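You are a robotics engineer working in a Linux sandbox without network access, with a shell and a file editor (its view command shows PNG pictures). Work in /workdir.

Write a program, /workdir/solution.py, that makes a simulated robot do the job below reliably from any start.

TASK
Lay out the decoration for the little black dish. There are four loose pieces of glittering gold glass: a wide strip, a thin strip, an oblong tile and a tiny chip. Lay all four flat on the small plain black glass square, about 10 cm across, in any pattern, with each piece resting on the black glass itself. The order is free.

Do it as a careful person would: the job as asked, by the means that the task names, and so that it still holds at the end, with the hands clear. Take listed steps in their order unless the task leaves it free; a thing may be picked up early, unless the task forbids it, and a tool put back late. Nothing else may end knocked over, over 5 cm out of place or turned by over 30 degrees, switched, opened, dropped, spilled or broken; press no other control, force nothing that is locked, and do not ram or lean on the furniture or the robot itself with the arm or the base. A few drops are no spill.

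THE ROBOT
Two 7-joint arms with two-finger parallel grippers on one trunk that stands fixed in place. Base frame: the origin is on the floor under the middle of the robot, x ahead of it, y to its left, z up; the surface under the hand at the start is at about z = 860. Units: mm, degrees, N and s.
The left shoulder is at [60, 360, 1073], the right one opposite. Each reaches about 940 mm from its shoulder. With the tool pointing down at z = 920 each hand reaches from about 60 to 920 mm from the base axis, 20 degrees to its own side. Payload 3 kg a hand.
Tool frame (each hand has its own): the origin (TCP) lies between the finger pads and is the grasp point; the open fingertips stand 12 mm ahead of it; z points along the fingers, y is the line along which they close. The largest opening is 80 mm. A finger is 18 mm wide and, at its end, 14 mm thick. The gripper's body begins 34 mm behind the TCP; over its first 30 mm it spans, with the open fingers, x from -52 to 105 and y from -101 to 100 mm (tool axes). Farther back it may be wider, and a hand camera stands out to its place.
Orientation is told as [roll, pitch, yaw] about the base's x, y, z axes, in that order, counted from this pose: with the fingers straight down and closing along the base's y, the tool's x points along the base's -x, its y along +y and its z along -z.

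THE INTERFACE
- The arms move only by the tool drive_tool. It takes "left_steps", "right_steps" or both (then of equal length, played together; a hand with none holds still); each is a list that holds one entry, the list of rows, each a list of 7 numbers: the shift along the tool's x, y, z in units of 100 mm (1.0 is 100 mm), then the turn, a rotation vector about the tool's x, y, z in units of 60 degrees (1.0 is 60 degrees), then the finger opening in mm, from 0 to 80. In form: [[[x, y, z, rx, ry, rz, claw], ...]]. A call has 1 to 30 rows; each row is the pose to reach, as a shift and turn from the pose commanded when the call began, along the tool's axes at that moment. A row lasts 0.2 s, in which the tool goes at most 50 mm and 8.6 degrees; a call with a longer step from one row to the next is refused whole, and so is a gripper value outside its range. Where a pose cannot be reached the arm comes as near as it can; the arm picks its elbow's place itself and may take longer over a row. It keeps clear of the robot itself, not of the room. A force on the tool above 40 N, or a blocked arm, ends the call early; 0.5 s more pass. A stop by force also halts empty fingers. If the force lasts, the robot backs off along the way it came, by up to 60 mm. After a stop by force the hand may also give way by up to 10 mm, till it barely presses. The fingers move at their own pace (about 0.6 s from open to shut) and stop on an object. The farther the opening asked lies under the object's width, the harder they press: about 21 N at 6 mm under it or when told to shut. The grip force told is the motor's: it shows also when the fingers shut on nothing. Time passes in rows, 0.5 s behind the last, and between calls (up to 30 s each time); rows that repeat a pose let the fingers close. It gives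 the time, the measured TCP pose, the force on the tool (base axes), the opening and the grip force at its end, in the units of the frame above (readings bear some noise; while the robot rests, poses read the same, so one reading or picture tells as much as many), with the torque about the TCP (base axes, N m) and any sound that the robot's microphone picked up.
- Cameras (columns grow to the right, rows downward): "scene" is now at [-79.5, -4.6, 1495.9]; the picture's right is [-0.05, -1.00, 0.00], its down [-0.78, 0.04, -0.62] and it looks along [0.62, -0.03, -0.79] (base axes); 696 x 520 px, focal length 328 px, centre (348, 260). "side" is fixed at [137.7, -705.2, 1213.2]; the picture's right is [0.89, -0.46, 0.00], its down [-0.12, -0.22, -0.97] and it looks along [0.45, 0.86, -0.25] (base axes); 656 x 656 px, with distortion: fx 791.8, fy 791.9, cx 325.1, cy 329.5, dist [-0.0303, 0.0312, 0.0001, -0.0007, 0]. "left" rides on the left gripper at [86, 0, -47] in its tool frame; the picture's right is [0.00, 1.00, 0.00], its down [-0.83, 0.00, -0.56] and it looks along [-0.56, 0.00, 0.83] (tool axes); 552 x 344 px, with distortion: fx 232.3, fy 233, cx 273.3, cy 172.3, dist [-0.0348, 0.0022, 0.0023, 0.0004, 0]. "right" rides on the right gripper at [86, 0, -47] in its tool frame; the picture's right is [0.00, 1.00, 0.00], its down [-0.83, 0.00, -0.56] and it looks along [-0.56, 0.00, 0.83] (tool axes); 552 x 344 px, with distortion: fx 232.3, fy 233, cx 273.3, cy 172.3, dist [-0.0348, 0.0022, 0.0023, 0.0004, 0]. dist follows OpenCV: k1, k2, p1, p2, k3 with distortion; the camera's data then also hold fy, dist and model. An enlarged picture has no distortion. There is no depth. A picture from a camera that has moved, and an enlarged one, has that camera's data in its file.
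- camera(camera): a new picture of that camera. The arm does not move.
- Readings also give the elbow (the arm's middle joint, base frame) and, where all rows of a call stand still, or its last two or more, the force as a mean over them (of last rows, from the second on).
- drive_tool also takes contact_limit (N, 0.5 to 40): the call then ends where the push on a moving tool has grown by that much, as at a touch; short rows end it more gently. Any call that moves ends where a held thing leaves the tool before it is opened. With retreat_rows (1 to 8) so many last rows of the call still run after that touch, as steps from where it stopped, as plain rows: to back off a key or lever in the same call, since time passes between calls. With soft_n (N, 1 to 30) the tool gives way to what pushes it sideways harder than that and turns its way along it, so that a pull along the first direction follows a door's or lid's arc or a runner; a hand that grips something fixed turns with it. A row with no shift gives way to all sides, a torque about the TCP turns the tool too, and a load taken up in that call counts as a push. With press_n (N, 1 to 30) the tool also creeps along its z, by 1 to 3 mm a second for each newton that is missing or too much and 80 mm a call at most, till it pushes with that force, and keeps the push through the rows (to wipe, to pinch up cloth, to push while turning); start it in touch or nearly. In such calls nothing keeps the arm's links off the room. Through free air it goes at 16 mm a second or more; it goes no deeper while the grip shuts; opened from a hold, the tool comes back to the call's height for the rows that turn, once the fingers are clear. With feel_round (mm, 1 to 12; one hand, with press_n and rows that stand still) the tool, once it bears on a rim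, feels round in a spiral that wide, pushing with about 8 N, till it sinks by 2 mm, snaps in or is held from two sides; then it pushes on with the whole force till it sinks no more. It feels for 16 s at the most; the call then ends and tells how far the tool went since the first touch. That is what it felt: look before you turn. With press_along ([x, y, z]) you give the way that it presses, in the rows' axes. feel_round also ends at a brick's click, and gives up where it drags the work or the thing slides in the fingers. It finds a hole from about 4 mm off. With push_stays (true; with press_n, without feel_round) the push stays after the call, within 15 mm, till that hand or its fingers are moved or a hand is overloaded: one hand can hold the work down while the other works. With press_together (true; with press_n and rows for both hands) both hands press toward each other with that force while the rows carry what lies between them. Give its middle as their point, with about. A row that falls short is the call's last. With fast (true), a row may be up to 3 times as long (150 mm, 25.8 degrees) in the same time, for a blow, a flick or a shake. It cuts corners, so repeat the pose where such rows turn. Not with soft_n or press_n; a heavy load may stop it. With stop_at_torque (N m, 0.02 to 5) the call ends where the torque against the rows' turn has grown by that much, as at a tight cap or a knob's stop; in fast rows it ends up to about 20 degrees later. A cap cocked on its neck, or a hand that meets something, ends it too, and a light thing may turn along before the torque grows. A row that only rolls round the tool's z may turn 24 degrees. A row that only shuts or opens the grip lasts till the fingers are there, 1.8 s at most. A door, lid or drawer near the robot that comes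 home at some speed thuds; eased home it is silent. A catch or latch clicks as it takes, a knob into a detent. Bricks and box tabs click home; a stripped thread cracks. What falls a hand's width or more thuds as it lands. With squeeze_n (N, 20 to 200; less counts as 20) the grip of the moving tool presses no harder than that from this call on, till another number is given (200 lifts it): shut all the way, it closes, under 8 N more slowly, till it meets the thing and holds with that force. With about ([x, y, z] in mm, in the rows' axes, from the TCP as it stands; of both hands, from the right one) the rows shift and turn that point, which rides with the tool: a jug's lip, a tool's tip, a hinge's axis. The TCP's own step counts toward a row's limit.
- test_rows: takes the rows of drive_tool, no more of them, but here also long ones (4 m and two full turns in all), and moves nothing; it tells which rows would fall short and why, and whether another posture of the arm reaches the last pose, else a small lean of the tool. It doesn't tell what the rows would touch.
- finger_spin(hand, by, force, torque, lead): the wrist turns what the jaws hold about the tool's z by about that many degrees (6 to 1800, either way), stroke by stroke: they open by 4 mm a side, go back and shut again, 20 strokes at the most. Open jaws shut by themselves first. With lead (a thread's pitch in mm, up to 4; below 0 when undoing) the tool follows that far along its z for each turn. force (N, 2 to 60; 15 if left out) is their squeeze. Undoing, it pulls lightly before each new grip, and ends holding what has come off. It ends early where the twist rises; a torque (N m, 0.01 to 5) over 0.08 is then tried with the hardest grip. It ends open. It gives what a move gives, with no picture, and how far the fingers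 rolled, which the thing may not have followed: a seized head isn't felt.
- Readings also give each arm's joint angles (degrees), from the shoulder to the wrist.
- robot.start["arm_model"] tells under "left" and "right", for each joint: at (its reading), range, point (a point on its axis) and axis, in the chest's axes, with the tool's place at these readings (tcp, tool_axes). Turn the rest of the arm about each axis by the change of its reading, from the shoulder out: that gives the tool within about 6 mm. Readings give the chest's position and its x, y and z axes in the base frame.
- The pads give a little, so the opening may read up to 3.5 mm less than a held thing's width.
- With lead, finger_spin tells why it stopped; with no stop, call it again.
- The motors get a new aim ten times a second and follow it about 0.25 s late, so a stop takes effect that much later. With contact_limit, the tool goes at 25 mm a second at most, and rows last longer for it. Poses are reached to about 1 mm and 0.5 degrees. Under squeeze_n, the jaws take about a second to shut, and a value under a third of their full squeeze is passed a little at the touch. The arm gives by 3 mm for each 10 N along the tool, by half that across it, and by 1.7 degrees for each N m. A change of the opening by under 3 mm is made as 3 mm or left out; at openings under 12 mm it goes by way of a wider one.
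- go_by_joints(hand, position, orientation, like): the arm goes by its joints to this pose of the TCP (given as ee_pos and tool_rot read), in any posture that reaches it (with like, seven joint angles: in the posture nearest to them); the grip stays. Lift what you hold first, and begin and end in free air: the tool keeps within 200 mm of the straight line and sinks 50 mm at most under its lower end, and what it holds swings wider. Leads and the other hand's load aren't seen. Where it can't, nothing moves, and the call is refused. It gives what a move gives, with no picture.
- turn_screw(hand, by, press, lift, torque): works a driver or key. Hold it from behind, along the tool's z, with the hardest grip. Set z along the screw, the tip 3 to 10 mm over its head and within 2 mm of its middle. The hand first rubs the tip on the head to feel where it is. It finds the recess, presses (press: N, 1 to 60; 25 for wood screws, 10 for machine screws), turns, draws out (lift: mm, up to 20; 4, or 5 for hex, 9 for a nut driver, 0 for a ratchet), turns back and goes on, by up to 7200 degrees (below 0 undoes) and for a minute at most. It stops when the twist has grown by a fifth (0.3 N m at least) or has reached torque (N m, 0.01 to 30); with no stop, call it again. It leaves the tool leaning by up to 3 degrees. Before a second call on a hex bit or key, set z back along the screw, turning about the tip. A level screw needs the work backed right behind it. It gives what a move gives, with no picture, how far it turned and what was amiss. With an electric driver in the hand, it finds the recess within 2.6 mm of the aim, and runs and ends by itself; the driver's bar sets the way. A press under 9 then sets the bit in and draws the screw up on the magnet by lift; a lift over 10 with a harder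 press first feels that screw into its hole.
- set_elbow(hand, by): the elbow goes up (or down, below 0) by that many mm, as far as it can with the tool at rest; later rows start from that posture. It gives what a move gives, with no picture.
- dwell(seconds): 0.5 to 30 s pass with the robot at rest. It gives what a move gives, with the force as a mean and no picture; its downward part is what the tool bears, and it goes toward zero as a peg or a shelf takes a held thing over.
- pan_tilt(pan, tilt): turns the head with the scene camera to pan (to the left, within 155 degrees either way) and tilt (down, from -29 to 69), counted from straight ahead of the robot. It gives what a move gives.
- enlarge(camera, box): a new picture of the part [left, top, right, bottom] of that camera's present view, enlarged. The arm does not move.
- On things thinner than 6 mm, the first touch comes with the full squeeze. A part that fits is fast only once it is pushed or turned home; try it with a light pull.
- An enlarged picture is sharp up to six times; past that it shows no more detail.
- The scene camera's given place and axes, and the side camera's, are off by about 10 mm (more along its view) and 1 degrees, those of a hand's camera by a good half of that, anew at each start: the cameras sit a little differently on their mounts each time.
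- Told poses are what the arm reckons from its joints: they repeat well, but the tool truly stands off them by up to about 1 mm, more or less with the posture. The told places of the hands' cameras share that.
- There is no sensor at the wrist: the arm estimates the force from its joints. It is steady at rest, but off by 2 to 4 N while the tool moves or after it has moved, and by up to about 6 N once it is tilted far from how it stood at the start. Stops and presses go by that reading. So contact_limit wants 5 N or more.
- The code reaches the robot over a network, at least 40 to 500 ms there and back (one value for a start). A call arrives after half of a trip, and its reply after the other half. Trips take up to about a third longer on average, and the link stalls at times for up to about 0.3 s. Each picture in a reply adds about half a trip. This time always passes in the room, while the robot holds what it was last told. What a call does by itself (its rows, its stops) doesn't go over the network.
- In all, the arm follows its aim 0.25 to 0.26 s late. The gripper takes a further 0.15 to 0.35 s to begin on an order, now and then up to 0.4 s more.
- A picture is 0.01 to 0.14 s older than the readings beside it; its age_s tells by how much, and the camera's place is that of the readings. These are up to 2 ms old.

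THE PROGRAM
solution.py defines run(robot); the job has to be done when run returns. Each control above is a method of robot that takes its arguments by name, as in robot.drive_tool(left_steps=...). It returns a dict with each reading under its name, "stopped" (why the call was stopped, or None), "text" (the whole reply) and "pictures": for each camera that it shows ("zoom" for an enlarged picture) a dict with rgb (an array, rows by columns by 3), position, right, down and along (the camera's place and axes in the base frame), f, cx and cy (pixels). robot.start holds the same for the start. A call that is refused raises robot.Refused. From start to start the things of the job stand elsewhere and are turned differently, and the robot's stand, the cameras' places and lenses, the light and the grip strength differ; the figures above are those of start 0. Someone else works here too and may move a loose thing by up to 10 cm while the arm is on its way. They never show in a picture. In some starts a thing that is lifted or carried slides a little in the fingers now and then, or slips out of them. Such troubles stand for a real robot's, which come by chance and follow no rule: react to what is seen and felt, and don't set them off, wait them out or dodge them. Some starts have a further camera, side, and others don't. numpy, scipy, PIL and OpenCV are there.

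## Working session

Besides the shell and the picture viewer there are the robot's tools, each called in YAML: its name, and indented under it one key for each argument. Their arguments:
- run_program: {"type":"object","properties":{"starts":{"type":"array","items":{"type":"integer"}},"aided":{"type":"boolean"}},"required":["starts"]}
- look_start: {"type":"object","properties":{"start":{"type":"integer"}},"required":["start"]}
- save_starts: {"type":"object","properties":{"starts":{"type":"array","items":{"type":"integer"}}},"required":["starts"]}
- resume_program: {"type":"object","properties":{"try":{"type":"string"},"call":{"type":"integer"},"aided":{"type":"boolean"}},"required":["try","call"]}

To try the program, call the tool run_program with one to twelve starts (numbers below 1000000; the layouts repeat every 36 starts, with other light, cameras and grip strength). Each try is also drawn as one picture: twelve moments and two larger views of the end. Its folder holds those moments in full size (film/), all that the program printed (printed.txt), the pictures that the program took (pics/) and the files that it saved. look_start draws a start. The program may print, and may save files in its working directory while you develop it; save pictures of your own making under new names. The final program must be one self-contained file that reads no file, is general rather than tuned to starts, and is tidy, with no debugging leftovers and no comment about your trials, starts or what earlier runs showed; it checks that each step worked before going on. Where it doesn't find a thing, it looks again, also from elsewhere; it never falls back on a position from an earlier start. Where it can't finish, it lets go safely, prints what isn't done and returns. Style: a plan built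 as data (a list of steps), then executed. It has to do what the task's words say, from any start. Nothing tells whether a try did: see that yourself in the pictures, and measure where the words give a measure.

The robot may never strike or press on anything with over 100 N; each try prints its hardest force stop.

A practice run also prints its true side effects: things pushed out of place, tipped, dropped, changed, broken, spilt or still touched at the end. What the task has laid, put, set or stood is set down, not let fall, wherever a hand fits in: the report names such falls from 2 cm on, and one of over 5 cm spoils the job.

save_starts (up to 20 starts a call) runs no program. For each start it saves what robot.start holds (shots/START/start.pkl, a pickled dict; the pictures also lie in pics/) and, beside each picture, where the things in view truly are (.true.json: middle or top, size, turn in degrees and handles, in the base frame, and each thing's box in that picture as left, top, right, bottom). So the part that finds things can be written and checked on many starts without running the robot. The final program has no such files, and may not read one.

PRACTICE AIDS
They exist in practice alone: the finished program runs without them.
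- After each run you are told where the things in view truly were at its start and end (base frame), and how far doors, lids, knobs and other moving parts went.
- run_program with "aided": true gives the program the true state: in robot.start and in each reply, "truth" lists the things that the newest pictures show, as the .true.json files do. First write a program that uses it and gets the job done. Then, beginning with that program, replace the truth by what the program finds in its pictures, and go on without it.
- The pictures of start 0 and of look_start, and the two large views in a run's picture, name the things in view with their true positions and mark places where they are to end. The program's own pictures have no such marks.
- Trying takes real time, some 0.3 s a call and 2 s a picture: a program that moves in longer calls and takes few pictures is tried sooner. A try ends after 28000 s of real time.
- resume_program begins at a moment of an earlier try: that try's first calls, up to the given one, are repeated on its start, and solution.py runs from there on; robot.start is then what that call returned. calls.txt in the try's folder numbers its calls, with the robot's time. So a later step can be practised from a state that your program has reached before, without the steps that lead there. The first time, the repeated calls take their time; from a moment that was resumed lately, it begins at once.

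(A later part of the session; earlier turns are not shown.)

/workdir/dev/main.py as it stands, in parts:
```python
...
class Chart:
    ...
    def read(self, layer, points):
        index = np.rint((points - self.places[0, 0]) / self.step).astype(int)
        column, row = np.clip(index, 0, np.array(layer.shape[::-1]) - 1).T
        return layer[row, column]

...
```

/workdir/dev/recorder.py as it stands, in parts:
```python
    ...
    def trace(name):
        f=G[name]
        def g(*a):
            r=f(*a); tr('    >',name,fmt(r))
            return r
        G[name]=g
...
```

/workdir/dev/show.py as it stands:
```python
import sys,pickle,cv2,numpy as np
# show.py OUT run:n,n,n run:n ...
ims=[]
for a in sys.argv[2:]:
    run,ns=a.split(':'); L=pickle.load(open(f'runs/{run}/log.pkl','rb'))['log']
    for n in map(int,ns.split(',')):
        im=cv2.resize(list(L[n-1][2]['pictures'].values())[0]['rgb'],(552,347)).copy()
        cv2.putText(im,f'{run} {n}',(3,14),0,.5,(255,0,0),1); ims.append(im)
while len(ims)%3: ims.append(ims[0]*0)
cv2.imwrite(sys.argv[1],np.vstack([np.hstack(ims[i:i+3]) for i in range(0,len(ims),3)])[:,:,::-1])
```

run_program:
  starts: [2,3,5,6,7,13,23,24,31,32,33,35]
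  aided: true

```text
start 2: the program ran to its end; ended at 169 s after 105 calls; force stops 0; side effects: none; picture: runs/007_start2/film.png
truly, at the start (base frame, mm): wide dichroic glass strip middle [563.0, -115.0, 864.0], turned 132.0 degrees; black glass square middle [323.0, 120.0, 861.0], turned -84.0 degrees; thin dichroic glass strip middle [625.0, -35.0, 864.0], turned 45.0 degrees; dichroic glass tile middle [613.0, -13.0, 864.0], turned -123.0 degrees; small dichroic glass chip middle [613.0, -33.0, 864.0], turned 166.0 degrees; big black glass sheet middle [614.0, -157.0, 861.0], turned -90.0 degrees; big white glass sheet middle [726.0, -279.0, 864.0], turned -90.0 degrees; narrow glue brush middle [875.0, -149.0, 864.0], turned -92.0 degrees; turquoise frit jar lid middle [800.0, -475.0, 965.0], turned -152.0 degrees; white glass square middle [535.0, -485.0, 861.0], turned -88.0 degrees; clear glass strip middle [600.0, 445.0, 869.0], turned -87.0 degrees; turquoise frit jar middle [800.0, -475.0, 915.0], turned -152.0 degrees; gridded cutting board middle [620.0, 445.0, 864.0], turned -90.0 degrees; long clear glass sheet middle [809.0, 57.0, 864.0], turned 53.0 degrees; glass scoring wheel middle [814.0, 370.0, 868.0], turned -82.0 degrees; marker pen middle [865.0, 330.0, 869.0], turned -78.0 degrees
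truly, at the end (base frame, mm): wide dichroic glass strip middle [326.0, 90.0, 864.0], turned -174.0 degrees; black glass square middle [323.0, 120.0, 861.0], turned -84.0 degrees; thin dichroic glass strip middle [320.0, 152.0, 864.0], turned 6.0 degrees; dichroic glass tile middle [302.0, 122.0, 864.0], turned -83.0 degrees; small dichroic glass chip middle [346.0, 126.0, 864.0], turned -86.0 degrees; clear glass square middle [535.0, -605.0, 861.0], turned -93.0 degrees; measuring jug middle [545.0, 765.0, 932.0], turned -90.0 degrees; white glass square middle [535.0, -485.0, 861.0], turned -88.0 degrees; clear glass strip middle [600.0, 445.0, 869.0], turned -87.0 degrees; gridded cutting board middle [620.0, 445.0, 864.0], turned -90.0 degrees; fused white glass blank middle [522.0, -855.0, 863.0], turned -92.0 degrees; grinder switch middle [685.0, 760.0, 899.0], turned to -13.0 degrees (shut -13.0, open 13.0); teaspoon middle [705.0, -540.0, 867.0], turned -87.0 degrees
truly, parts that move: grinder switch turns from -13 (shut) to 13 (open) degrees: -13 at the start, -13 to -13 on the way, -13 at the end
done: lay the wide strip
done: lay the thin strip
done: lay the oblong tile
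done: lay the tiny chip
done: take the hands away
all four pieces lie flat on the black square
calls 105

start 3: the program ran to its end; ended at 165 s after 112 calls; force stops 0; side effects: none; picture: runs/007_start3/film.png
truly, at the start (base frame, mm): wide dichroic glass strip middle [735.0, -62.0, 864.0], turned 37.0 degrees; black glass square middle [445.0, -10.0, 861.0], turned -29.0 degrees; thin dichroic glass strip middle [675.0, 15.0, 864.0], turned 45.0 degrees; dichroic glass tile middle [663.0, 37.0, 864.0], turned -123.0 degrees; small dichroic glass chip middle [663.0, 17.0, 864.0], turned 166.0 degrees; big black glass sheet middle [664.0, -107.0, 861.0], turned -90.0 degrees; white glass square middle [585.0, -435.0, 861.0], turned -88.0 degrees; big white glass sheet middle [776.0, -229.0, 864.0], turned -90.0 degrees; clear glass strip middle [650.0, 495.0, 869.0], turned -87.0 degrees; gridded cutting board middle [670.0, 495.0, 864.0], turned -90.0 degrees; clear glass square middle [585.0, -555.0, 861.0], turned -93.0 degrees; long clear glass sheet middle [859.0, 107.0, 864.0], turned 53.0 degrees; turquoise frit jar lid middle [850.0, -425.0, 965.0], turned -152.0 degrees
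truly, at the end (base frame, mm): wide dichroic glass strip middle [430.0, -36.0, 864.0], turned -28.0 degrees; black glass square middle [445.0, -10.0, 861.0], turned -29.0 degrees; thin dichroic glass strip middle [460.0, 18.0, 864.0], turned -29.0 degrees; dichroic glass tile middle [427.0, 2.0, 864.0], turned -118.0 degrees; small dichroic glass chip middle [466.0, -20.0, 864.0], turned -121.0 degrees; clear glass square middle [585.0, -555.0, 861.0], turned -93.0 degrees; white glass square middle [585.0, -435.0, 861.0], turned -88.0 degrees; measuring jug middle [595.0, 815.0, 932.0], turned -90.0 degrees; clear glass strip middle [650.0, 495.0, 869.0], turned -87.0 degrees; fused white glass blank middle [572.0, -805.0, 863.0], turned -92.0 degrees; gridded cutting board middle [670.0, 495.0, 864.0], turned -90.0 degrees
done: lay the wide strip
done: lay the thin strip
done: lay the oblong tile
done: lay the tiny chip
done: take the hands away
all four pieces lie flat on the black square
calls 112

start 5: the program ran to its end; ended at 178 s after 123 calls; force stops 0; side effects: none; picture: runs/007_start5/film.png
truly, at the start (base frame, mm): wide dichroic glass strip middle [592.0, -136.0, 864.0], turned 153.0 degrees; black glass square middle [411.0, -124.0, 861.0], turned 171.0 degrees; thin dichroic glass strip middle [675.0, -85.0, 864.0], turned 45.0 degrees; dichroic glass tile middle [663.0, -63.0, 864.0], turned -123.0 degrees; small dichroic glass chip middle [663.0, -83.0, 864.0], turned 166.0 degrees; big black glass sheet middle [664.0, -207.0, 861.0], turned -90.0 degrees; big white glass sheet middle [776.0, -329.0, 864.0], turned -90.0 degrees; white glass square middle [585.0, -535.0, 861.0], turned -88.0 degrees;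 clear glass strip middle [650.0, 395.0, 869.0], turned -87.0 degrees; turquoise frit jar lid middle [850.0, -525.0, 965.0], turned -152.0 degrees; gridded cutting board middle [670.0, 395.0, 864.0], turned -90.0 degrees; turquoise frit jar middle [850.0, -525.0, 915.0], turned -152.0 degrees; narrow glue brush middle [925.0, -199.0, 864.0], turned -92.0 degrees; teaspoon middle [755.0, -590.0, 867.0], turned -87.0 degrees; clear glass square middle [585.0, -655.0, 861.0], turned -93.0 degrees; vanilla frit jar lid middle [835.0, -630.0, 945.0], turned -85.0 degrees
truly, at the end (base frame, mm): wide dichroic glass strip middle [449.0, -211.0, 864.0], turned -101.0 degrees; black glass square middle [418.0, -204.0, 861.0], turned 169.0 degrees; thin dichroic glass strip middle [388.0, -199.0, 864.0], turned 80.0 degrees; dichroic glass tile middle [415.0, -225.0, 864.0], turned 171.0 degrees; small dichroic glass chip middle [421.0, -182.0, 864.0], turned 168.0 degrees; measuring jug middle [595.0, 715.0, 932.0], turned -90.0 degrees; white glass square middle [585.0, -535.0, 861.0], turned -88.0 degrees; clear glass square middle [585.0, -655.0, 861.0], turned -93.0 degrees; glass grinder plug middle [570.0, 894.0, 938.0], turned 0.0 degrees; clear glass strip middle [650.0, 395.0, 869.0], turned -87.0 degrees
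setback (lay the wide strip): the views of the square do not agree
done: lay the wide strip
done: lay the thin strip
done: lay the oblong tile
done: lay the tiny chip
done: take the hands away
all four pieces lie flat on the black square
calls 123

start 6: the program ran to its end; ended at 151 s after 101 calls; force stops 0; side effects: none; picture: runs/007_start6/film.png
truly, at the start (base frame, mm): wide dichroic glass strip middle [673.0, -59.0, 864.0], turned 133.0 degrees; black glass square middle [601.0, 151.0, 861.0], turned -90.0 degrees; thin dichroic glass strip middle [675.0, 15.0, 864.0], turned 45.0 degrees; dichroic glass tile middle [663.0, 37.0, 864.0], turned -123.0 degrees; small dichroic glass chip middle [663.0, 17.0, 864.0], turned 166.0 degrees; white glass square middle [585.0, -435.0, 861.0], turned -88.0 degrees; big white glass sheet middle [776.0, -229.0, 864.0], turned -90.0 degrees; turquoise frit jar lid middle [850.0, -425.0, 965.0], turned -152.0 degrees; big black glass sheet middle [664.0, -107.0, 861.0], turned -90.0 degrees; turquoise frit jar middle [850.0, -425.0, 915.0], turned -152.0 degrees; teaspoon middle [755.0, -490.0, 867.0], turned -87.0 degrees; vanilla frit jar lid middle [835.0, -530.0, 945.0], turned -85.0 degrees; clear glass square middle [585.0, -555.0, 861.0], turned -93.0 degrees; vanilla frit jar middle [835.0, -530.0, 905.0], turned -85.0 degrees; clear glass strip middle [650.0, 495.0, 869.0], turned -87.0 degrees; frit cup middle [765.0, -635.0, 888.0], turned -90.0 degrees
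truly, at the end (base frame, mm): wide dichroic glass strip middle [602.0, 120.0, 864.0], turned -180.0 degrees; black glass square middle [601.0, 151.0, 861.0], turned -90.0 degrees; thin dichroic glass strip middle [600.0, 183.0, 864.0], turned 1.0 degrees; dichroic glass tile middle [582.0, 154.0, 864.0], turned -88.0 degrees; small dichroic glass chip middle [626.0, 153.0, 864.0], turned -90.0 degrees; clear glass square middle [585.0, -555.0, 861.0], turned -93.0 degrees; white glass square middle [585.0, -435.0, 861.0], turned -88.0 degrees; measuring jug middle [595.0, 815.0, 932.0], turned -90.0 degrees; clear glass strip middle [650.0, 495.0, 869.0], turned -87.0 degrees; fused white glass blank middle [572.0, -805.0, 863.0], turned -92.0 degrees; gridded cutting board middle [670.0, 495.0, 864.0], turned -90.0 degrees
done: lay the wide strip
done: lay the thin strip
done: lay the oblong tile
done: lay the tiny chip
done: take the hands away
all four pieces lie flat on the black square
calls 101

start 7: the program ran to its end; ended at 160 s after 107 calls; force stops 0; side effects: none; picture: runs/007_start7/film.png
truly, at the start (base frame, mm): wide dichroic glass strip middle [585.0, -277.0, 864.0], turned -7.0 degrees; black glass square middle [380.0, 16.0, 861.0], turned 152.0 degrees; thin dichroic glass strip middle [675.0, -85.0, 864.0], turned 45.0 degrees; dichroic glass tile middle [663.0, -63.0, 864.0], turned -123.0 degrees; small dichroic glass chip middle [663.0, -83.0, 864.0], turned 166.0 degrees; clear glass strip middle [650.0, 395.0, 869.0], turned -87.0 degrees; gridded cutting board middle [670.0, 395.0, 864.0], turned -90.0 degrees; glass scoring wheel middle [864.0, 320.0, 868.0], turned -82.0 degrees; big black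 glass sheet middle [664.0, -207.0, 861.0], turned -90.0 degrees; marker pen middle [915.0, 280.0, 869.0], turned -78.0 degrees; long clear glass sheet middle [859.0, 7.0, 864.0], turned 53.0 degrees; white glass square middle [585.0, -535.0, 861.0], turned -88.0 degrees; big white glass sheet middle [776.0, -329.0, 864.0], turned -90.0 degrees
truly, at the end (base frame, mm): wide dichroic glass strip middle [407.0, 1.0, 864.0], turned 63.0 degrees; black glass square middle [380.0, 16.0, 861.0], turned 152.0 degrees; thin dichroic glass strip middle [353.0, 29.0, 864.0], turned 63.0 degrees; dichroic glass tile middle [373.0, -3.0, 864.0], turned 153.0 degrees; small dichroic glass chip middle [383.0, 41.0, 864.0], turned 151.0 degrees; measuring jug middle [595.0, 715.0, 932.0], turned -90.0 degrees; white glass square middle [585.0, -535.0, 861.0], turned -88.0 degrees; clear glass square middle [585.0, -655.0, 861.0], turned -93.0 degrees; glass grinder plug middle [570.0, 894.0, 938.0], turned 0.0 degrees; clear glass strip middle [650.0, 395.0, 869.0], turned -87.0 degrees
done: lay the wide strip
done: lay the thin strip
done: lay the oblong tile
done: lay the tiny chip
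done: take the hands away
all four pieces lie flat on the black square
calls 107

start 13: the program ran to its end; ended at 160 s after 101 calls; force stops 0; side effects: none; picture: runs/007_start13/film.png
truly, at the start (base frame, mm): wide dichroic glass strip middle [663.0, -169.0, 864.0], turned -104.0 degrees; black glass square middle [337.0, 84.0, 861.0], turned 109.0 degrees; thin dichroic glass strip middle [625.0, -135.0, 864.0], turned 45.0 degrees; dichroic glass tile middle [613.0, -113.0, 864.0], turned -123.0 degrees; small dichroic glass chip middle [613.0, -133.0, 864.0], turned 166.0 degrees; big black glass sheet middle [614.0, -257.0, 861.0], turned -90.0 degrees; big white glass sheet middle [726.0, -379.0, 864.0], turned -90.0 degrees; white glass square middle [535.0, -585.0, 861.0], turned -88.0 degrees; clear glass strip middle [600.0, 345.0, 869.0], turned -87.0 degrees; gridded cutting board middle [620.0, 345.0, 864.0], turned -90.0 degrees; turquoise frit jar lid middle [800.0, -575.0, 965.0], turned -152.0 degrees; turquoise frit jar middle [800.0, -575.0, 915.0], turned -152.0 degrees; glass scoring wheel middle [814.0, 270.0, 868.0], turned -82.0 degrees; narrow glue brush middle [875.0, -249.0, 864.0], turned -92.0 degrees; long clear glass sheet middle [809.0, -43.0, 864.0], turned 53.0 degrees; teaspoon middle [705.0, -640.0, 867.0], turned -87.0 degrees
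truly, at the end (base frame, mm): wide dichroic glass strip middle [347.0, 56.0, 864.0], turned -160.0 degrees; black glass square middle [337.0, 84.0, 861.0], turned 109.0 degrees; thin dichroic glass strip middle [326.0, 116.0, 864.0], turned 19.0 degrees; dichroic glass tile middle [316.0, 81.0, 864.0], turned -69.0 degrees; small dichroic glass chip middle [359.0, 95.0, 864.0], turned -72.0 degrees; measuring jug middle [545.0, 665.0, 932.0], turned -90.0 degrees; white glass square middle [535.0, -585.0, 861.0], turned -88.0 degrees; clear glass square middle [535.0, -705.0, 861.0], turned -93.0 degrees; glass grinder plug middle [520.0, 844.0, 938.0], turned 0.0 degrees; grinder switch middle [685.0, 660.0, 899.0], turned to -13.0 degrees (shut -13.0, open 13.0); glass grinder cord middle [597.0, 811.0, 869.0]; clear glass strip middle [600.0, 345.0, 869.0], turned -87.0 degrees; gridded cutting board middle [620.0, 345.0, 864.0], turned -90.0 degrees
truly, parts that move: grinder switch turns from -13 (shut) to 13 (open) degrees: -13 at the start, -13 to -13 on the way, -13 at the end
done: lay the wide strip
done: lay the thin strip
done: lay the oblong tile
done: lay the tiny chip
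done: take the hands away
all four pieces lie flat on the black square
calls 101

start 23: the program ran to its end; ended at 201 s after 109 calls; force stops 0; side effects: none; picture: runs/007_start23/film.png
truly, at the start (base frame, mm): wide dichroic glass strip middle [690.0, -39.0, 864.0], turned -7.0 degrees; black glass square middle [463.0, -107.0, 861.0], turned 104.0 degrees; thin dichroic glass strip middle [775.0, 15.0, 864.0], turned 45.0 degrees; dichroic glass tile middle [763.0, 37.0, 864.0], turned -123.0 degrees; small dichroic glass chip middle [763.0, 17.0, 864.0], turned 166.0 degrees; white glass square middle [685.0, -435.0, 861.0], turned -88.0 degrees; big black glass sheet middle [764.0, -107.0, 861.0], turned -90.0 degrees; big white glass sheet middle [876.0, -229.0, 864.0], turned -90.0 degrees; clear glass square middle [685.0, -555.0, 861.0], turned -93.0 degrees; clear glass strip middle [750.0, 495.0, 869.0], turned -87.0 degrees; turquoise frit jar lid middle [950.0, -425.0, 965.0], turned -152.0 degrees
truly, at the end (base frame, mm): wide dichroic glass strip middle [470.0, -136.0, 864.0], turned 14.0 degrees; black glass square middle [463.0, -107.0, 861.0], turned 104.0 degrees; thin dichroic glass strip middle [456.0, -76.0, 864.0], turned 13.0 degrees; dichroic glass tile middle [443.0, -111.0, 864.0], turned 105.0 degrees; small dichroic glass chip middle [485.0, -101.0, 864.0], turned 103.0 degrees; clear glass square middle [685.0, -555.0, 861.0], turned -93.0 degrees
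done: lay the wide strip
done: lay the thin strip
done: lay the oblong tile
done: lay the tiny chip
done: take the hands away
all four pieces lie flat on the black square
calls 109

start 24: the program ran to its end; ended at 410 s after 253 calls; force stops 0; side effects: none; picture: runs/007_start24/film.png
truly, at the start (base frame, mm): wide dichroic glass strip middle [655.0, -202.0, 864.0], turned -103.0 degrees; black glass square middle [530.0, 158.0, 861.0], turned -124.0 degrees; thin dichroic glass strip middle [675.0, -35.0, 864.0], turned 45.0 degrees; dichroic glass tile middle [663.0, -13.0, 864.0], turned -123.0 degrees; small dichroic glass chip middle [663.0, -33.0, 864.0], turned 166.0 degrees; long clear glass sheet middle [859.0, 57.0, 864.0], turned 53.0 degrees; clear glass strip middle [650.0, 445.0, 869.0], turned -87.0 degrees; big black glass sheet middle [664.0, -157.0, 861.0], turned -90.0 degrees; gridded cutting board middle [670.0, 445.0, 864.0], turned -90.0 degrees; white glass square middle [585.0, -485.0, 861.0], turned -88.0 degrees; glass scoring wheel middle [864.0, 370.0, 868.0], turned -82.0 degrees; marker pen middle [915.0, 330.0, 869.0], turned -78.0 degrees; big white glass sheet middle [776.0, -279.0, 864.0], turned -90.0 degrees; turquoise frit jar lid middle [850.0, -475.0, 965.0], turned -152.0 degrees; clear glass square middle [585.0, -605.0, 861.0], turned -93.0 degrees; wide wash brush middle [965.0, -29.0, 864.0], turned -88.0 degrees
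truly, at the end (base frame, mm): wide dichroic glass strip middle [555.0, 143.0, 864.0], turned -125.0 degrees; black glass square middle [531.0, 158.0, 861.0], turned -124.0 degrees; thin dichroic glass strip middle [504.0, 176.0, 864.0], turned 56.0 degrees; dichroic glass tile middle [517.0, 142.0, 864.0], turned 147.0 degrees; small dichroic glass chip middle [543.0, 178.0, 864.0], turned 144.0 degrees; clear glass square middle [585.0, -605.0, 861.0], turned -93.0 degrees; white glass square middle [585.0, -485.0, 861.0], turned -88.0 degrees; measuring jug middle [595.0, 765.0, 932.0], turned -90.0 degrees; clear glass strip middle [650.0, 445.0, 869.0], turned -87.0 degrees; gridded cutting board middle [670.0, 445.0, 864.0], turned -90.0 degrees; fused white glass blank middle [572.0, -855.0, 863.0], turned -92.0 degrees
setback (lay the wide strip): a finger came down on something beside the wide strip
setback (lay the wide strip): a finger came down on something beside the wide strip
setback (lay the wide strip): a finger came down on something beside the wide strip
setback (lay the wide strip): the fingers do not hold the wide strip by its edges
done: lay the thin strip
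done: lay the oblong tile
done: lay the tiny chip
setback (lay the wide strip): a finger came down on something beside the wide strip
setback (lay the wide strip): a finger came down on something beside the wide strip
setback (lay the wide strip): a finger came down on something beside the wide strip
setback (lay the wide strip): a finger came down on something beside the wide strip
setback (lay the wide strip): a finger came down on something beside the wide strip
setback (lay the wide strip): a finger came down on something beside the wide strip
setback (lay the wide strip): a finger came down on something beside the wide strip
done: lay the wide strip
done: take the hands away
all four pieces lie flat on the black square
calls 253

start 31: the program ran to its end; ended at 157 s after 102 calls; force stops 0; side effects: none; picture: runs/007_start31/film.png
truly, at the start (base frame, mm): wide dichroic glass strip middle [656.0, -81.0, 864.0], turned 82.0 degrees; black glass square middle [550.0, 121.0, 861.0], turned 108.0 degrees; thin dichroic glass strip middle [625.0, -35.0, 864.0], turned 45.0 degrees; dichroic glass tile middle [613.0, -13.0, 864.0], turned -123.0 degrees; small dichroic glass chip middle [613.0, -33.0, 864.0], turned 166.0 degrees; big black glass sheet middle [614.0, -157.0, 861.0], turned -90.0 degrees; big white glass sheet middle [726.0, -279.0, 864.0], turned -90.0 degrees; white glass square middle [535.0, -485.0, 861.0], turned -88.0 degrees; clear glass strip middle [600.0, 445.0, 869.0], turned -87.0 degrees; gridded cutting board middle [620.0, 445.0, 864.0], turned -90.0 degrees; long clear glass sheet middle [809.0, 57.0, 864.0], turned 53.0 degrees; glass scoring wheel middle [814.0, 370.0, 868.0], turned -82.0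 degrees; marker pen middle [865.0, 330.0, 869.0], turned -78.0 degrees; turquoise frit jar lid middle [800.0, -475.0, 965.0], turned -152.0 degrees; turquoise frit jar middle [800.0, -475.0, 915.0], turned -152.0 degrees; clear glass square middle [535.0, -605.0, 861.0], turned -93.0 degrees
truly, at the end (base frame, mm): wide dichroic glass strip middle [560.0, 92.0, 864.0], turned -161.0 degrees; black glass square middle [550.0, 121.0, 861.0], turned 108.0 degrees; thin dichroic glass strip middle [540.0, 151.0, 864.0], turned 19.0 degrees; dichroic glass tile middle [531.0, 115.0, 864.0], turned -70.0 degrees; small dichroic glass chip middle [572.0, 130.0, 864.0], turned 108.0 degrees; clear glass square middle [535.0, -605.0, 861.0], turned -93.0 degrees; measuring jug middle [545.0, 765.0, 932.0], turned -90.0 degrees; white glass square middle [535.0, -485.0, 861.0], turned -88.0 degrees; clear glass strip middle [600.0, 445.0, 869.0], turned -87.0 degrees; gridded cutting board middle [620.0, 445.0, 864.0], turned -90.0 degrees; fused white glass blank middle [522.0, -855.0, 863.0], turned -92.0 degrees; grinder switch middle [685.0, 760.0, 899.0], turned to -13.0 degrees (shut -13.0, open 13.0); teaspoon middle [705.0, -540.0, 867.0], turned -87.0 degrees
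truly, parts that move: grinder switch turns from -13 (shut) to 13 (open) degrees: -13 at the start, -13 to -13 on the way, -13 at the end
done: lay the wide strip
done: lay the thin strip
done: lay the oblong tile
done: lay the tiny chip
done: take the hands away
all four pieces lie flat on the black square
calls 102

start 32: the program ran to its end; ended at 199 s after 105 calls; force stops 0; side effects: none; picture: runs/007_start32/film.png
truly, at the start (base frame, mm): wide dichroic glass strip middle [583.0, -130.0, 864.0], turned 82.0 degrees; black glass square middle [320.0, 252.0, 861.0], turned -169.0 degrees; thin dichroic glass strip middle [625.0, -35.0, 864.0], turned 45.0 degrees; dichroic glass tile middle [613.0, -13.0, 864.0], turned -123.0 degrees; small dichroic glass chip middle [613.0, -33.0, 864.0], turned 166.0 degrees; big black glass sheet middle [614.0, -157.0, 861.0], turned -90.0 degrees; big white glass sheet middle [726.0, -279.0, 864.0], turned -90.0 degrees; turquoise frit jar lid middle [800.0, -475.0, 965.0], turned -152.0 degrees; clear glass strip middle [600.0, 445.0, 869.0], turned -87.0 degrees; white glass square middle [535.0, -485.0, 861.0], turned -88.0 degrees; gridded cutting board middle [620.0, 445.0, 864.0], turned -90.0 degrees; turquoise frit jar middle [800.0, -475.0, 915.0], turned -152.0 degrees; vanilla frit jar lid middle [785.0, -580.0, 945.0], turned -85.0 degrees; teaspoon middle [705.0, -540.0, 867.0], turned -87.0 degrees; glass scoring wheel middle [814.0, 370.0, 868.0], turned -82.0 degrees; narrow glue brush middle [875.0, -149.0, 864.0], turned -92.0 degrees
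truly, at the end (base frame, mm): wide dichroic glass strip middle [327.0, 222.0, 864.0], turned 10.0 degrees; black glass square middle [320.0, 252.0, 861.0], turned -169.0 degrees; thin dichroic glass strip middle [316.0, 283.0, 864.0], turned 10.0 degrees; dichroic glass tile middle [300.0, 251.0, 864.0], turned -78.0 degrees; small dichroic glass chip middle [341.0, 259.0, 864.0], turned -80.0 degrees; clear glass square middle [535.0, -605.0, 861.0], turned -93.0 degrees; measuring jug middle [545.0, 765.0, 932.0], turned -90.0 degrees; white glass square middle [535.0, -485.0, 861.0], turned -88.0 degrees; clear glass strip middle [600.0, 445.0, 869.0], turned -87.0 degrees; gridded cutting board middle [620.0, 445.0, 864.0], turned -90.0 degrees; fused white glass blank middle [522.0, -855.0, 863.0], turned -92.0 degrees; glass grinder plug middle [520.0, 944.0, 938.0], turned 0.0 degrees; grinder switch middle [685.0, 760.0, 899.0], turned to -13.0 degrees (shut -13.0, open 13.0); teaspoon middle [705.0, -540.0, 867.0], turned -87.0 degrees
truly, parts that move: grinder switch turns from -13 (shut) to 13 (open) degrees: -13 at the start, -13 to -13 on the way, -13 at the end
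done: lay the wide strip
done: lay the thin strip
done: lay the oblong tile
done: lay the tiny chip
done: take the hands away
all four pieces lie flat on the black square
calls 105

start 33: the program ran to its end; ended at 374 s after 234 calls; force stops 0; side effects: none; picture: runs/007_start33/film.png
truly, at the start (base frame, mm): wide dichroic glass strip middle [715.0, -180.0, 864.0], turned 3.0 degrees; black glass square middle [319.0, -20.0, 861.0], turned -169.0 degrees; thin dichroic glass strip middle [625.0, -85.0, 864.0], turned 45.0 degrees; dichroic glass tile middle [613.0, -63.0, 864.0], turned -123.0 degrees; small dichroic glass chip middle [613.0, -83.0, 864.0], turned 166.0 degrees; big black glass sheet middle [614.0, -207.0, 861.0], turned -90.0 degrees; white glass square middle [535.0, -535.0, 861.0], turned -88.0 degrees; big white glass sheet middle [726.0, -329.0, 864.0], turned -90.0 degrees; long clear glass sheet middle [809.0, 7.0, 864.0], turned 53.0 degrees; turquoise frit jar lid middle [800.0, -525.0, 965.0], turned -152.0 degrees; clear glass strip middle [600.0, 395.0, 869.0], turned -87.0 degrees; gridded cutting board middle [620.0, 395.0, 864.0], turned -90.0 degrees; clear glass square middle [535.0, -655.0, 861.0], turned -93.0 degrees; turquoise frit jar middle [800.0, -525.0, 915.0], turned -152.0 degrees; glass scoring wheel middle [814.0, 320.0, 868.0], turned -82.0 degrees; teaspoon middle [705.0, -590.0, 867.0], turned -87.0 degrees
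truly, at the end (base frame, mm): wide dichroic glass strip middle [325.0, -125.0, 864.0], turned 12.0 degrees; black glass square middle [318.0, -95.0, 861.0], turned -168.0 degrees; thin dichroic glass strip middle [312.0, -64.0, 864.0], turned 12.0 degrees; dichroic glass tile middle [298.0, -95.0, 864.0], turned -76.0 degrees; small dichroic glass chip middle [341.0, -89.0, 864.0], turned 101.0 degrees; measuring jug middle [545.0, 715.0, 932.0], turned -90.0 degrees; white glass square middle [535.0, -535.0, 861.0], turned -88.0 degrees; clear glass square middle [535.0, -655.0, 861.0], turned -93.0 degrees; glass grinder plug middle [520.0, 894.0, 938.0], turned 0.0 degrees; clear glass strip middle [600.0, 395.0, 869.0], turned -87.0 degrees; gridded cutting board middle [620.0, 395.0, 864.0], turned -90.0 degrees; grinder switch middle [685.0, 710.0, 899.0], turned to -13.0 degrees (shut -13.0, open 13.0); teaspoon middle [705.0, -590.0, 867.0], turned -87.0 degrees
truly, parts that move: grinder switch turns from -13 (shut) to 13 (open) degrees: -13 at the start, -13 to -13 on the way, -13 at the end
setback (lay the wide strip): the views of the square do not agree
solution.py:294: RuntimeWarning: Mean of empty slice.
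  if gold[outside < -0.5].mean() > 0.78 and gold[rim].mean() < 0.2 and gold[beyond_ends].mean() < 0.35:
  ret = ret.dtype.type(ret / rcount)
setback (lay the wide strip): a finger came down on something beside the wide strip
setback (lay the wide strip): a finger came down on something beside the wide strip
setback (lay the wide strip): a finger came down on something beside the wide strip
done: lay the thin strip
done: lay the oblong tile
done: lay the tiny chip
setback (lay the wide strip): a finger came down on something beside the wide strip
setback (lay the wide strip): a finger came down on something beside the wide strip
setback (lay the wide strip): a finger came down on something beside the wide strip
setback (lay the wide strip): a finger came down on something beside the wide strip
setback (lay the wide strip): a finger came down on something beside the wide strip
setback (lay the wide strip): a finger came down on something beside the wide strip
done: lay the wide strip
done: take the hands away
all four pieces lie flat on the black square
calls 234

start 35: the program ran to its end; ended at 192 s after 116 calls; force stops 0; side effects: none; picture: runs/007_start35/film.png
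truly, at the start (base frame, mm): wide dichroic glass strip middle [825.0, -172.0, 863.0], turned -170.0 degrees; black glass square middle [327.0, -149.0, 861.0], turned 3.0 degrees; thin dichroic glass strip middle [675.0, -85.0, 864.0], turned 45.0 degrees; dichroic glass tile middle [663.0, -63.0, 864.0], turned -123.0 degrees; small dichroic glass chip middle [663.0, -83.0, 864.0], turned 166.0 degrees; white glass square middle [585.0, -535.0, 861.0], turned -88.0 degrees; big black glass sheet middle [664.0, -207.0, 861.0], turned -90.0 degrees; big white glass sheet middle [776.0, -329.0, 864.0], turned -90.0 degrees; turquoise frit jar lid middle [850.0, -525.0, 965.0], turned -152.0 degrees; clear glass square middle [585.0, -655.0, 861.0], turned -93.0 degrees; turquoise frit jar middle [850.0, -525.0, 915.0], turned -152.0 degrees; teaspoon middle [755.0, -590.0, 867.0], turned -87.0 degrees; clear glass strip middle [650.0, 395.0, 869.0], turned -87.0 degrees; vanilla frit jar lid middle [835.0, -630.0, 945.0], turned -85.0 degrees; gridded cutting board middle [670.0, 395.0, 864.0], turned -90.0 degrees; vanilla frit jar middle [835.0, -630.0, 905.0], turned -85.0 degrees
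truly, at the end (base frame, mm): wide dichroic glass strip middle [331.0, -178.0, 864.0], turned -178.0 degrees; black glass square middle [327.0, -149.0, 861.0], turned 3.0 degrees; thin dichroic glass strip middle [325.0, -117.0, 864.0], turned 3.0 degrees; dichroic glass tile middle [306.0, -148.0, 864.0], turned -86.0 degrees; small dichroic glass chip middle [350.0, -145.0, 864.0], turned 91.0 degrees; measuring jug middle [595.0, 715.0, 932.0], turned -90.0 degrees; white glass square middle [585.0, -535.0, 861.0], turned -88.0 degrees; clear glass square middle [585.0, -655.0, 861.0], turned -93.0 degrees; glass grinder plug middle [570.0, 894.0, 938.0], turned 0.0 degrees; clear glass strip middle [650.0, 395.0, 869.0], turned -87.0 degrees
done: lay the wide strip
done: lay the thin strip
done: lay the oblong tile
done: lay the tiny chip
done: take the hands away
all four pieces lie flat on the black square
calls 116
```

```bash
cd /workdir; grep -E "choose_grip|triang|TOUCH|setback|done|TRUTH (wide|big)" runs/007_start24/trace.txt | cut -c1-140 | head -70; python3 - <<'E'
import re
for r in ('007_start24','007_start33'):
    t=open(f'/workdir/runs/{r}/trace.txt').read().splitlines()
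    out=[]
    for i,l in enumerate(t):
        if 'find_pieces {wide' in l and 'enlarge' in t[i-1]: out.append(t[i-1].split()[0])
    print(r,out)
E
```

```text
      TRUTH wide dichroic glass strip ([655.0, -202.0, 864.0], -103.0, 0)
      TRUTH big black glass sheet ([664.0, -157.0, 861.0], -90.0, 0)
      TRUTH big white glass sheet ([776.0, -279.0, 864.0], -90.0, 0)
    > choose_grip G([ 655.  -202.9],77.1,span 10.0,open 20.0)
    > triangulate (R([ 655.4 -202.9],77.3), 866.14)
    > choose_grip G([ 655.4 -202.9],77.3,span 10.0,open 20.0)
  30 t=50.5 right [655.8, -202.9, 877.9] [-0.2, -0.1, 77.7] op=19.9 F=[-1.9, 1.6, 1.5] TOUCH stopped in row 9 (right hand): fel | 
  31 t=52.0 right [655.9, -202.9, 877.9] [-0.2, -0.1, 77.7] op=19.8 F=[-1.6, 1.9, 1.3] TOUCH stopped in row 4 (right hand): fel | 
  32 t=53.8 right [656.0, -202.8, 878.0] [-0.1, 0.0, 77.7] op=19.9 F=[-1.2, 2.4, 0.8] TOUCH stopped in row 5 (right hand): fel | 
setback (lay the wide strip): a finger came down on something beside the wide strip
    > choose_grip G([ 649.2 -228.8],77.3,span 10.0,open 17.0)
    > triangulate (R([ 655.8 -202.5],77.2), 866.21)
    > choose_grip G([ 651.7 -220.5],77.2,span 10.0,open 20.0)
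    > triangulate (R([ 655.5 -202.4],77.3), 865.84)
    > choose_grip G([ 653.9 -209.3],77.3,span 10.0,open 20.0)
    > triangulate (R([ 655.7 -202.3],77.2), 865.39)
    > choose_grip G([ 654.4 -207.8],77.2,span 10.0,open 20.0)
  45 t=70.2 right [654.5, -207.7, 878.0] [0.1, 0.3, 77.3] op=19.8 F=[-1.0, 1.3, 0.3] TOUCH stopped in row 10 (right hand): fe | 
  46 t=71.9 right [654.6, -207.7, 878.0] [0.0, 0.3, 77.3] op=19.8 F=[-0.6, 1.3, 0.0] TOUCH stopped in row 5 (right hand): fel | 
  47 t=73.6 right [654.6, -207.6, 877.9] [-0.2, 0.2, 77.3] op=19.8 F=[-0.3, 1.0, -0.5] TOUCH stopped in row 5 (right hand): fel | 
setback (lay the wide strip): a finger came down on something beside the wide strip
    > choose_grip G([ 649.1 -229.2],77.2,span 10.0,open 20.0)
    > triangulate (R([ 655.5 -202.7],77.3), 866.44)
    > choose_grip G([ 651.1 -222.2],77.3,span 10.0,open 20.0)
    > triangulate (R([ 655.3 -202.8],77.3), 866.41)
    > choose_grip G([ 652.8 -213.8],77.3,span 10.0,open 20.0)
    > triangulate (R([ 655.3 -202.8],77.2), 866.11)
    > choose_grip G([ 652.8 -213.9],77.2,span 10.0,open 20.0)
  60 t=93.6 right [653.6, -213.4, 877.9] [-0.1, 0.3, 77.5] op=19.9 F=[-0.7, 1.1, -0.6] TOUCH stopped in row 10 (right hand): fe | 
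  61 t=95.3 right [653.8, -213.5, 877.7] [-0.4, 0.2, 77.5] op=19.9 F=[-0.2, 1.0, -1.2] TOUCH stopped in row 5 (right hand): fel | 
  62 t=96.9 right [653.4, -213.7, 877.7] [-0.5, 0.2, 77.6] op=19.8 F=[-0.2, 1.4, -1.6] TOUCH stopped in row 5 (right hand): fel | 
setback (lay the wide strip): a finger came down on something beside the wide strip
    > choose_grip G([ 651.3 -219.5],77.0,span 10.0,open 20.0)
    > triangulate (R([ 655.5 -202.9],77.3), 866.57)
    > choose_grip G([ 651.7 -219.5],77.3,span 10.0,open 20.0)
  71 t=111.7 right [652.8, -219.4, 877.8] [-0.1, -0.1, 77.3] op=19.8 F=[-1.7, -0.9, 0.8] TOUCH stopped in row 9 (right hand): fel | 
  72 t=113.3 right [652.7, -219.4, 877.6] [-0.5, -0.2, 77.3] op=19.8 F=[-1.5, -0.4, 1.6] TOUCH stopped in row 5 (right hand): fel | 
  73 t=115.2 right [652.8, -219.3, 877.6] [-0.5, -0.2, 77.3] op=19.8 F=[-2.4, -0.7, 1.8] TOUCH stopped in row 6 (right hand): fel | 
setback (lay the wide strip): the fingers do not hold the wide strip by its edges
      TRUTH wide dichroic glass strip ([658.0, -203.0, 864.0], -102.0, 0)
      TRUTH big white glass sheet ([778.0, -280.0, 864.0], -90.0, 0)
    > choose_grip G([656.8 -54.3],44.9,span 5.0,open 15.0)
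    > triangulate (R([676.5 -35.3],44.8), 866.12)
    > choose_grip G([657.  -54.7],44.8,span 5.0,open 15.0)
  90 t=139.2 right [657.0, -54.6, 875.2] [0.0, -0.3, 44.7] op=15.0 F=[-1.7, 0.5, 0.8] TOUCH stopped in row 12 (right hand): fe | 
  96 t=149.4 right [489.5, 153.7, 875.4] [0.0, -0.2, 55.9] op=3.6 F=[-0.9, 0.1, 0.1] TOUCH stopped in row 9 (right hand): fel | 
done: lay the thin strip
    > choose_grip G([666.7  -8.2],58.3,span 18.0,open 28.0)
    > triangulate (R([663.6 -13.5],58.1), 866.45)
    > choose_grip G([663.6 -13.5],58.1,span 18.0,open 28.0)
    > triangulate (R([663.6 -13.5],58.0), 866.43)
    > choose_grip G([664.2 -12.5],58.0,span 18.0,open 28.0)
  112 t=170.3 right [664.9, -13.1, 875.1] [0.2, -0.3, 57.7] op=27.5 F=[-0.2, 1.0, -0.5] TOUCH stopped in row 12 (right hand): fe | 
  118 t=180.8 right [518.7, 140.3, 875.5] [-0.1, 0.2, -34.7] op=16.3 F=[-0.4, 1.6, 0.2] TOUCH stopped in row 11 (right hand): fe | 
done: lay the oblong tile
    > choose_grip G([663.5 -34.1],-15.0,span 8.0,open 18.0)
    > triangulate (R([663.4 -34.4],165.0), 866.11)
    > choose_grip G([663.4 -34.4],-15.0,span 8.0,open 18.0)
  132 t=203.6 right [663.4, -33.7, 875.2] [-0.1, 0.0, -14.9] op=18.2 F=[-1.0, -0.1, -0.7] TOUCH stopped in row 11 (right hand): fe | 
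  138 t=214.1 right [542.7, 176.9, 875.1] [0.0, -0.2, -34.5] op=6.8 F=[-1.1, 0.0, -0.1] TOUCH stopped in row 12 (right hand): fe | 
done: lay the tiny chip
    > choose_grip G([ 652.3 -229.6],77.9,span 10.0,open 17.0)
    > triangulate (R([ 658.4 -203.3],77.8), 866.16)
    > choose_grip G([ 653.9 -224.1],77.8,span 10.0,open 20.0)
    > triangulate (R([ 658.5 -203.2],77.8), 865.91)
    > choose_grip G([ 654. -224.],77.8,span 10.0,open 20.0)
  154 t=238.5 right [654.9, -223.5, 878.0] [0.3, 0.3, 78.0] op=20.8 F=[-0.2, -0.1, -0.4] TOUCH stopped in row 10 (right hand): fe | 
  155 t=240.0 right [654.7, -223.5, 878.0] [0.2, 0.3, 78.0] op=20.6 F=[0.1, 0.5, -0.6] TOUCH stopped in row 4 (right hand): fel | 
  156 t=241.8 right [654.6, -223.5, 877.8] [-0.1, 0.2, 77.9] op=20.6 F=[-1.3, 0.9, -1.2] TOUCH stopped in row 5 (right hand): fel | 
setback (lay the wide strip): a finger came down on something beside the wide strip
007_start24 ['23', '25', '27', '36', '38', '40', '42', '51', '53', '55', '57', '66', '68', '81', '147', '149', '151', '160', '162', '171', '173', '182', '184', '186', '195', '197', '199', '208', '210', '212', '221', '223', '225', '234', '236']
007_start33 ['48', '50', '52', '54', '63', '65', '74', '76', '147', '149', '158', '160', '169', '171', '173', '182', '184', '193', '195', '204', '206', '215', '217']
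```

```bash
cd /workdir && grep -E "choose_grip|triang|TOUCH|setback|done|TRUTH (wide|big)" runs/007_start33/trace.txt | cut -c1-140 | head -64
```

```text
      TRUTH wide dichroic glass strip ([715.0, -180.0, 864.0], 3.0, 0)
      TRUTH big black glass sheet ([614.0, -207.0, 861.0], -90.0, 0)
      TRUTH big white glass sheet ([726.0, -329.0, 864.0], -90.0, 0)
setback (lay the wide strip): the views of the square do not agree
    > choose_grip G([ 705.2 -179.7],3.0,span 10.0,open 20.0)
    > triangulate (R([ 715.  -179.6],3.0), 866.12)
    > choose_grip G([ 715.  -179.6],3.0,span 10.0,open 20.0)
    > triangulate (R([ 715.2 -179.1],3.0), 865.78)
    > choose_grip G([ 715.2 -179.1],3.0,span 10.0,open 20.0)
  57 t=96.4 right [715.3, -179.0, 878.1] [-0.2, 0.1, 2.9] op=19.6 F=[-1.2, 0.2, 1.6] TOUCH stopped in row 9 (right hand): fel | 
  58 t=98.0 right [715.3, -179.0, 878.1] [-0.3, 0.1, 2.9] op=19.6 F=[-1.1, -0.6, 2.5] TOUCH stopped in row 5 (right hand): fel | 
  59 t=99.7 right [715.3, -179.0, 878.1] [-0.3, 0.1, 2.9] op=19.6 F=[-1.4, -0.5, 2.6] TOUCH stopped in row 5 (right hand): fel | 
setback (lay the wide strip): a finger came down on something beside the wide strip
    > choose_grip G([ 720.4 -179.1],3.0,span 10.0,open 20.0)
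    > triangulate (R([ 714.7 -179.5],3.0), 866.05)
    > choose_grip G([ 720.4 -179.2],3.0,span 10.0,open 20.0)
  68 t=112.1 right [721.0, -178.6, 878.4] [-0.3, -0.1, 2.9] op=19.6 F=[-1.3, 0.0, 2.5] TOUCH stopped in row 10 (right hand): fe | 
  69 t=113.8 right [721.0, -178.6, 878.4] [-0.3, -0.1, 2.9] op=19.6 F=[-1.0, 1.0, 2.6] TOUCH stopped in row 5 (right hand): fel | 
  70 t=115.4 right [721.0, -178.6, 878.4] [-0.3, -0.1, 2.9] op=19.6 F=[-0.3, 0.1, 2.0] TOUCH stopped in row 5 (right hand): fel | 
setback (lay the wide strip): a finger came down on something beside the wide strip
    > choose_grip G([ 730.3 -178.6],3.0,span 10.0,open 20.0)
    > triangulate (R([ 714.7 -179.3],3.0), 866.22)
    > choose_grip G([ 726.  -178.7],3.0,span 10.0,open 20.0)
  79 t=126.5 right [726.6, -178.4, 878.5] [-0.1, 0.1, 3.1] op=19.6 F=[-0.6, -0.8, 1.1] TOUCH stopped in row 7 (right hand): fel | 
  80 t=128.2 right [726.6, -178.4, 878.4] [-0.2, 0.1, 3.1] op=19.6 F=[-1.2, -1.0, 1.5] TOUCH stopped in row 6 (right hand): fel | 
  81 t=129.9 right [726.6, -178.4, 878.4] [-0.1, 0.1, 3.1] op=19.6 F=[-0.7, -1.4, 1.5] TOUCH stopped in row 5 (right hand): fel | 
setback (lay the wide strip): a finger came down on something beside the wide strip
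    > choose_grip G([ 607.3 -104.5],45.1,span 5.0,open 15.0)
    > triangulate (R([625.6 -84.5],45.1), 866.51)
    > choose_grip G([ 606.2 -104. ],45.1,span 5.0,open 15.0)
  91 t=150.8 left [606.8, -104.0, 875.5] [0.1, -0.2, 45.0] op=15.2 F=[-1.8, 1.0, 0.7] TOUCH stopped in row 11 (left hand): fel | 
  97 t=161.1 left [285.0, -70.3, 875.5] [-0.4, -0.2, 12.2] op=3.7 F=[-1.1, 0.7, 0.4] TOUCH stopped in row 11 (left hand): fel | 
done: lay the thin strip
    > choose_grip G([614.1 -62.2],-122.1,span 18.0,open 28.0)
    > triangulate (R([613.2 -63. ],58.1), 866.09)
    > choose_grip G([613.2 -63. ],-121.9,span 18.0,open 28.0)
  111 t=184.4 left [613.2, -62.9, 875.5] [0.2, -0.2, -121.6] op=27.8 F=[-1.5, 2.1, -0.5] TOUCH stopped in row 11 (left hand): fel | 
  117 t=194.7 left [297.7, -98.4, 875.6] [0.0, 0.0, -77.5] op=16.3 F=[0.1, 1.0, 1.0] TOUCH stopped in row 11 (left hand): fel | 
done: lay the oblong tile
    > choose_grip G([613.3 -83.5],-15.0,span 8.0,open 18.0)
    > triangulate (R([613.5 -83.3],165.0), 865.75)
    > choose_grip G([613.5 -83.3],-15.0,span 8.0,open 18.0)
  131 t=215.0 left [613.4, -83.4, 875.5] [0.2, 0.1, -14.7] op=18.1 F=[-0.3, 1.4, 0.1] TOUCH stopped in row 14 (left hand): fel | 
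  137 t=225.3 left [340.4, -89.1, 875.7] [-0.2, 0.1, -77.6] op=7.0 F=[-0.4, -0.5, -0.5] TOUCH stopped in row 11 (left hand): fel | 
done: lay the tiny chip
    > choose_grip G([ 709.  -179.7],3.0,span 10.0,open 20.0)
    > triangulate (R([ 714.6 -179.5],3.0), 866.88)
    > choose_grip G([ 708.9 -179.8],3.0,span 10.0,open 20.0)
  152 t=252.1 right [708.8, -179.8, 878.4] [0.2, -0.1, 3.0] op=19.6 F=[0.2, 0.7, 1.6] TOUCH stopped in row 11 (right hand): fe | 
  153 t=253.7 right [708.8, -179.7, 878.3] [0.0, -0.1, 3.0] op=19.6 F=[-0.4, 0.4, 1.1] TOUCH stopped in row 5 (right hand): fel | 
  154 t=255.3 right [708.8, -179.7, 878.3] [-0.1, -0.1, 3.0] op=19.6 F=[-0.3, 0.6, 2.1] TOUCH stopped in row 5 (right hand): fel | 
setback (lay the wide strip): a finger came down on something beside the wide strip
    > choose_grip G([ 703.6 -180.2],3.1,span 10.0,open 20.0)
    > triangulate (R([ 714.9 -179.4],2.9), 866.23)
    > choose_grip G([ 703.5 -180. ],2.9,span 10.0,open 20.0)
  163 t=267.6 right [703.6, -179.7, 878.1] [-0.2, -0.1, 3.0] op=19.6 F=[-0.2, -0.1, 0.8] TOUCH stopped in row 10 (right hand): fe | 
  164 t=269.1 right [703.6, -179.6, 878.1] [-0.2, -0.1, 3.0] op=19.6 F=[-0.2, -0.1, 1.7] TOUCH stopped in row 5 (right hand): fel | 
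  165 t=270.8 right [703.6, -179.6, 878.1] [-0.2, -0.1, 3.0] op=19.6 F=[0.0, -1.0, 1.2] TOUCH stopped in row 5 (right hand): fel | 
setback (lay the wide strip): a finger came down on something beside the wide strip
    > choose_grip G([ 733.2 -178.2],3.0,span 10.0,open 20.0)
    > triangulate (R([ 714.6 -179.2],3.1), 866.45)
    > choose_grip G([ 697.6 -180.1],3.1,span 10.0,open 20.0)
    > triangulate (R([ 714.5 -179.6],3.0), 866.76)
    > choose_grip G([ 697.5 -180.5],3.0,span 10.0,open 20.0)
```

```bash
cd /workdir && python3 dev/show.py view/a.png 007_start24:25,27,236 007_start33:50,54,217; grep -E "choose_grip|TOUCH|setback|done|TRUTH (wide|big)" runs/007_start24/trace.txt | tail -14 | cut -c1-130;  grep -E "choose_grip|TOUCH|setback|done|TRUTH (wide|big)" runs/007_start33/trace.txt | tail -14 | cut -c1-130
```

```text
  228 t=364.2 right [664.3, -176.3, 878.0] [-0.1, 0.1, 77.7] op=20.4 F=[0.4, 0.5, -2.2] TOUCH stopped in row 10 (right hand): fe |
  229 t=365.7 right [663.9, -176.2, 878.0] [-0.1, 0.1, 77.7] op=20.4 F=[0.4, 0.9, -2.4] TOUCH stopped in row 4 (right hand): fel |
  230 t=367.3 right [664.3, -176.2, 878.0] [-0.1, 0.1, 77.7] op=20.4 F=[1.0, 0.5, -3.0] TOUCH stopped in row 5 (right hand): fel |
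setback (lay the wide strip): a finger came down on something beside the wide strip
    > choose_grip G([ 653.2 -202.3],-12.3,span 70.0,open 80.0)
    > choose_grip G([ 654.2 -203. ],-12.4,span 70.0,open 80.0)
  239 t=382.6 right [654.7, -202.4, 875.1] [0.0, -0.1, -12.2] op=80.0 F=[-0.6, 2.4, -0.7] TOUCH stopped in row 12 (right hand): fe
      TRUTH wide dichroic glass strip ([658.0, -202.0, 877.0], -102.0, 0)
      TRUTH wide dichroic glass strip ([556.0, 141.0, 877.0], -124.0, 0)
      TRUTH wide dichroic glass strip ([555.0, 142.0, 872.0], -124.0, 1)
  245 t=393.7 right [553.6, 143.4, 875.3] [-0.4, 0.2, -34.3] op=68.4 F=[-0.7, -0.7, 0.5] TOUCH stopped in row 10 (right hand): fe 
      TRUTH wide dichroic glass strip ([555.0, 143.0, 865.0], -125.0, 1)
done: lay the wide strip
done: take the hands away
  209 t=331.9 right [737.6, -178.1, 878.3] [-0.1, -0.2, 3.2] op=19.6 F=[-1.1, 0.6, 1.3] TOUCH stopped in row 10 (right hand): fe |
  210 t=333.5 right [737.6, -178.1, 878.2] [-0.1, -0.2, 3.2] op=19.6 F=[-1.2, 0.6, 1.5] TOUCH stopped in row 5 (right hand): fel |
  211 t=335.2 right [737.6, -178.1, 878.2] [-0.1, -0.2, 3.2] op=19.6 F=[-1.1, 1.0, 1.5] TOUCH stopped in row 6 (right hand): fel |
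setback (lay the wide strip): a finger came down on something beside the wide strip
    > choose_grip G([ 714.9 -179.2],93.0,span 70.0,open 80.0)
    > choose_grip G([ 714.9 -179.4],93.0,span 70.0,open 80.0)
  220 t=348.9 right [715.0, -180.1, 875.5] [-0.1, 0.0, 92.8] op=79.9 F=[-1.4, 0.4, 1.5] TOUCH stopped in row 13 (right hand): fe |
      TRUTH wide dichroic glass strip ([715.0, -180.0, 876.0], 3.0, 0)
      TRUTH wide dichroic glass strip ([325.0, -127.0, 877.0], 12.0, 0)
      TRUTH wide dichroic glass strip ([325.0, -125.0, 872.0], 12.0, 0)
  226 t=360.2 right [324.7, -122.8, 875.5] [0.3, -0.3, 102.1] op=68.5 F=[-1.0, -0.3, 2.3] TOUCH stopped in row 9 (right hand): fel
      TRUTH wide dichroic glass strip ([325.0, -125.0, 865.0], 12.0, 0)
done: lay the wide strip
done: take the hands away
```

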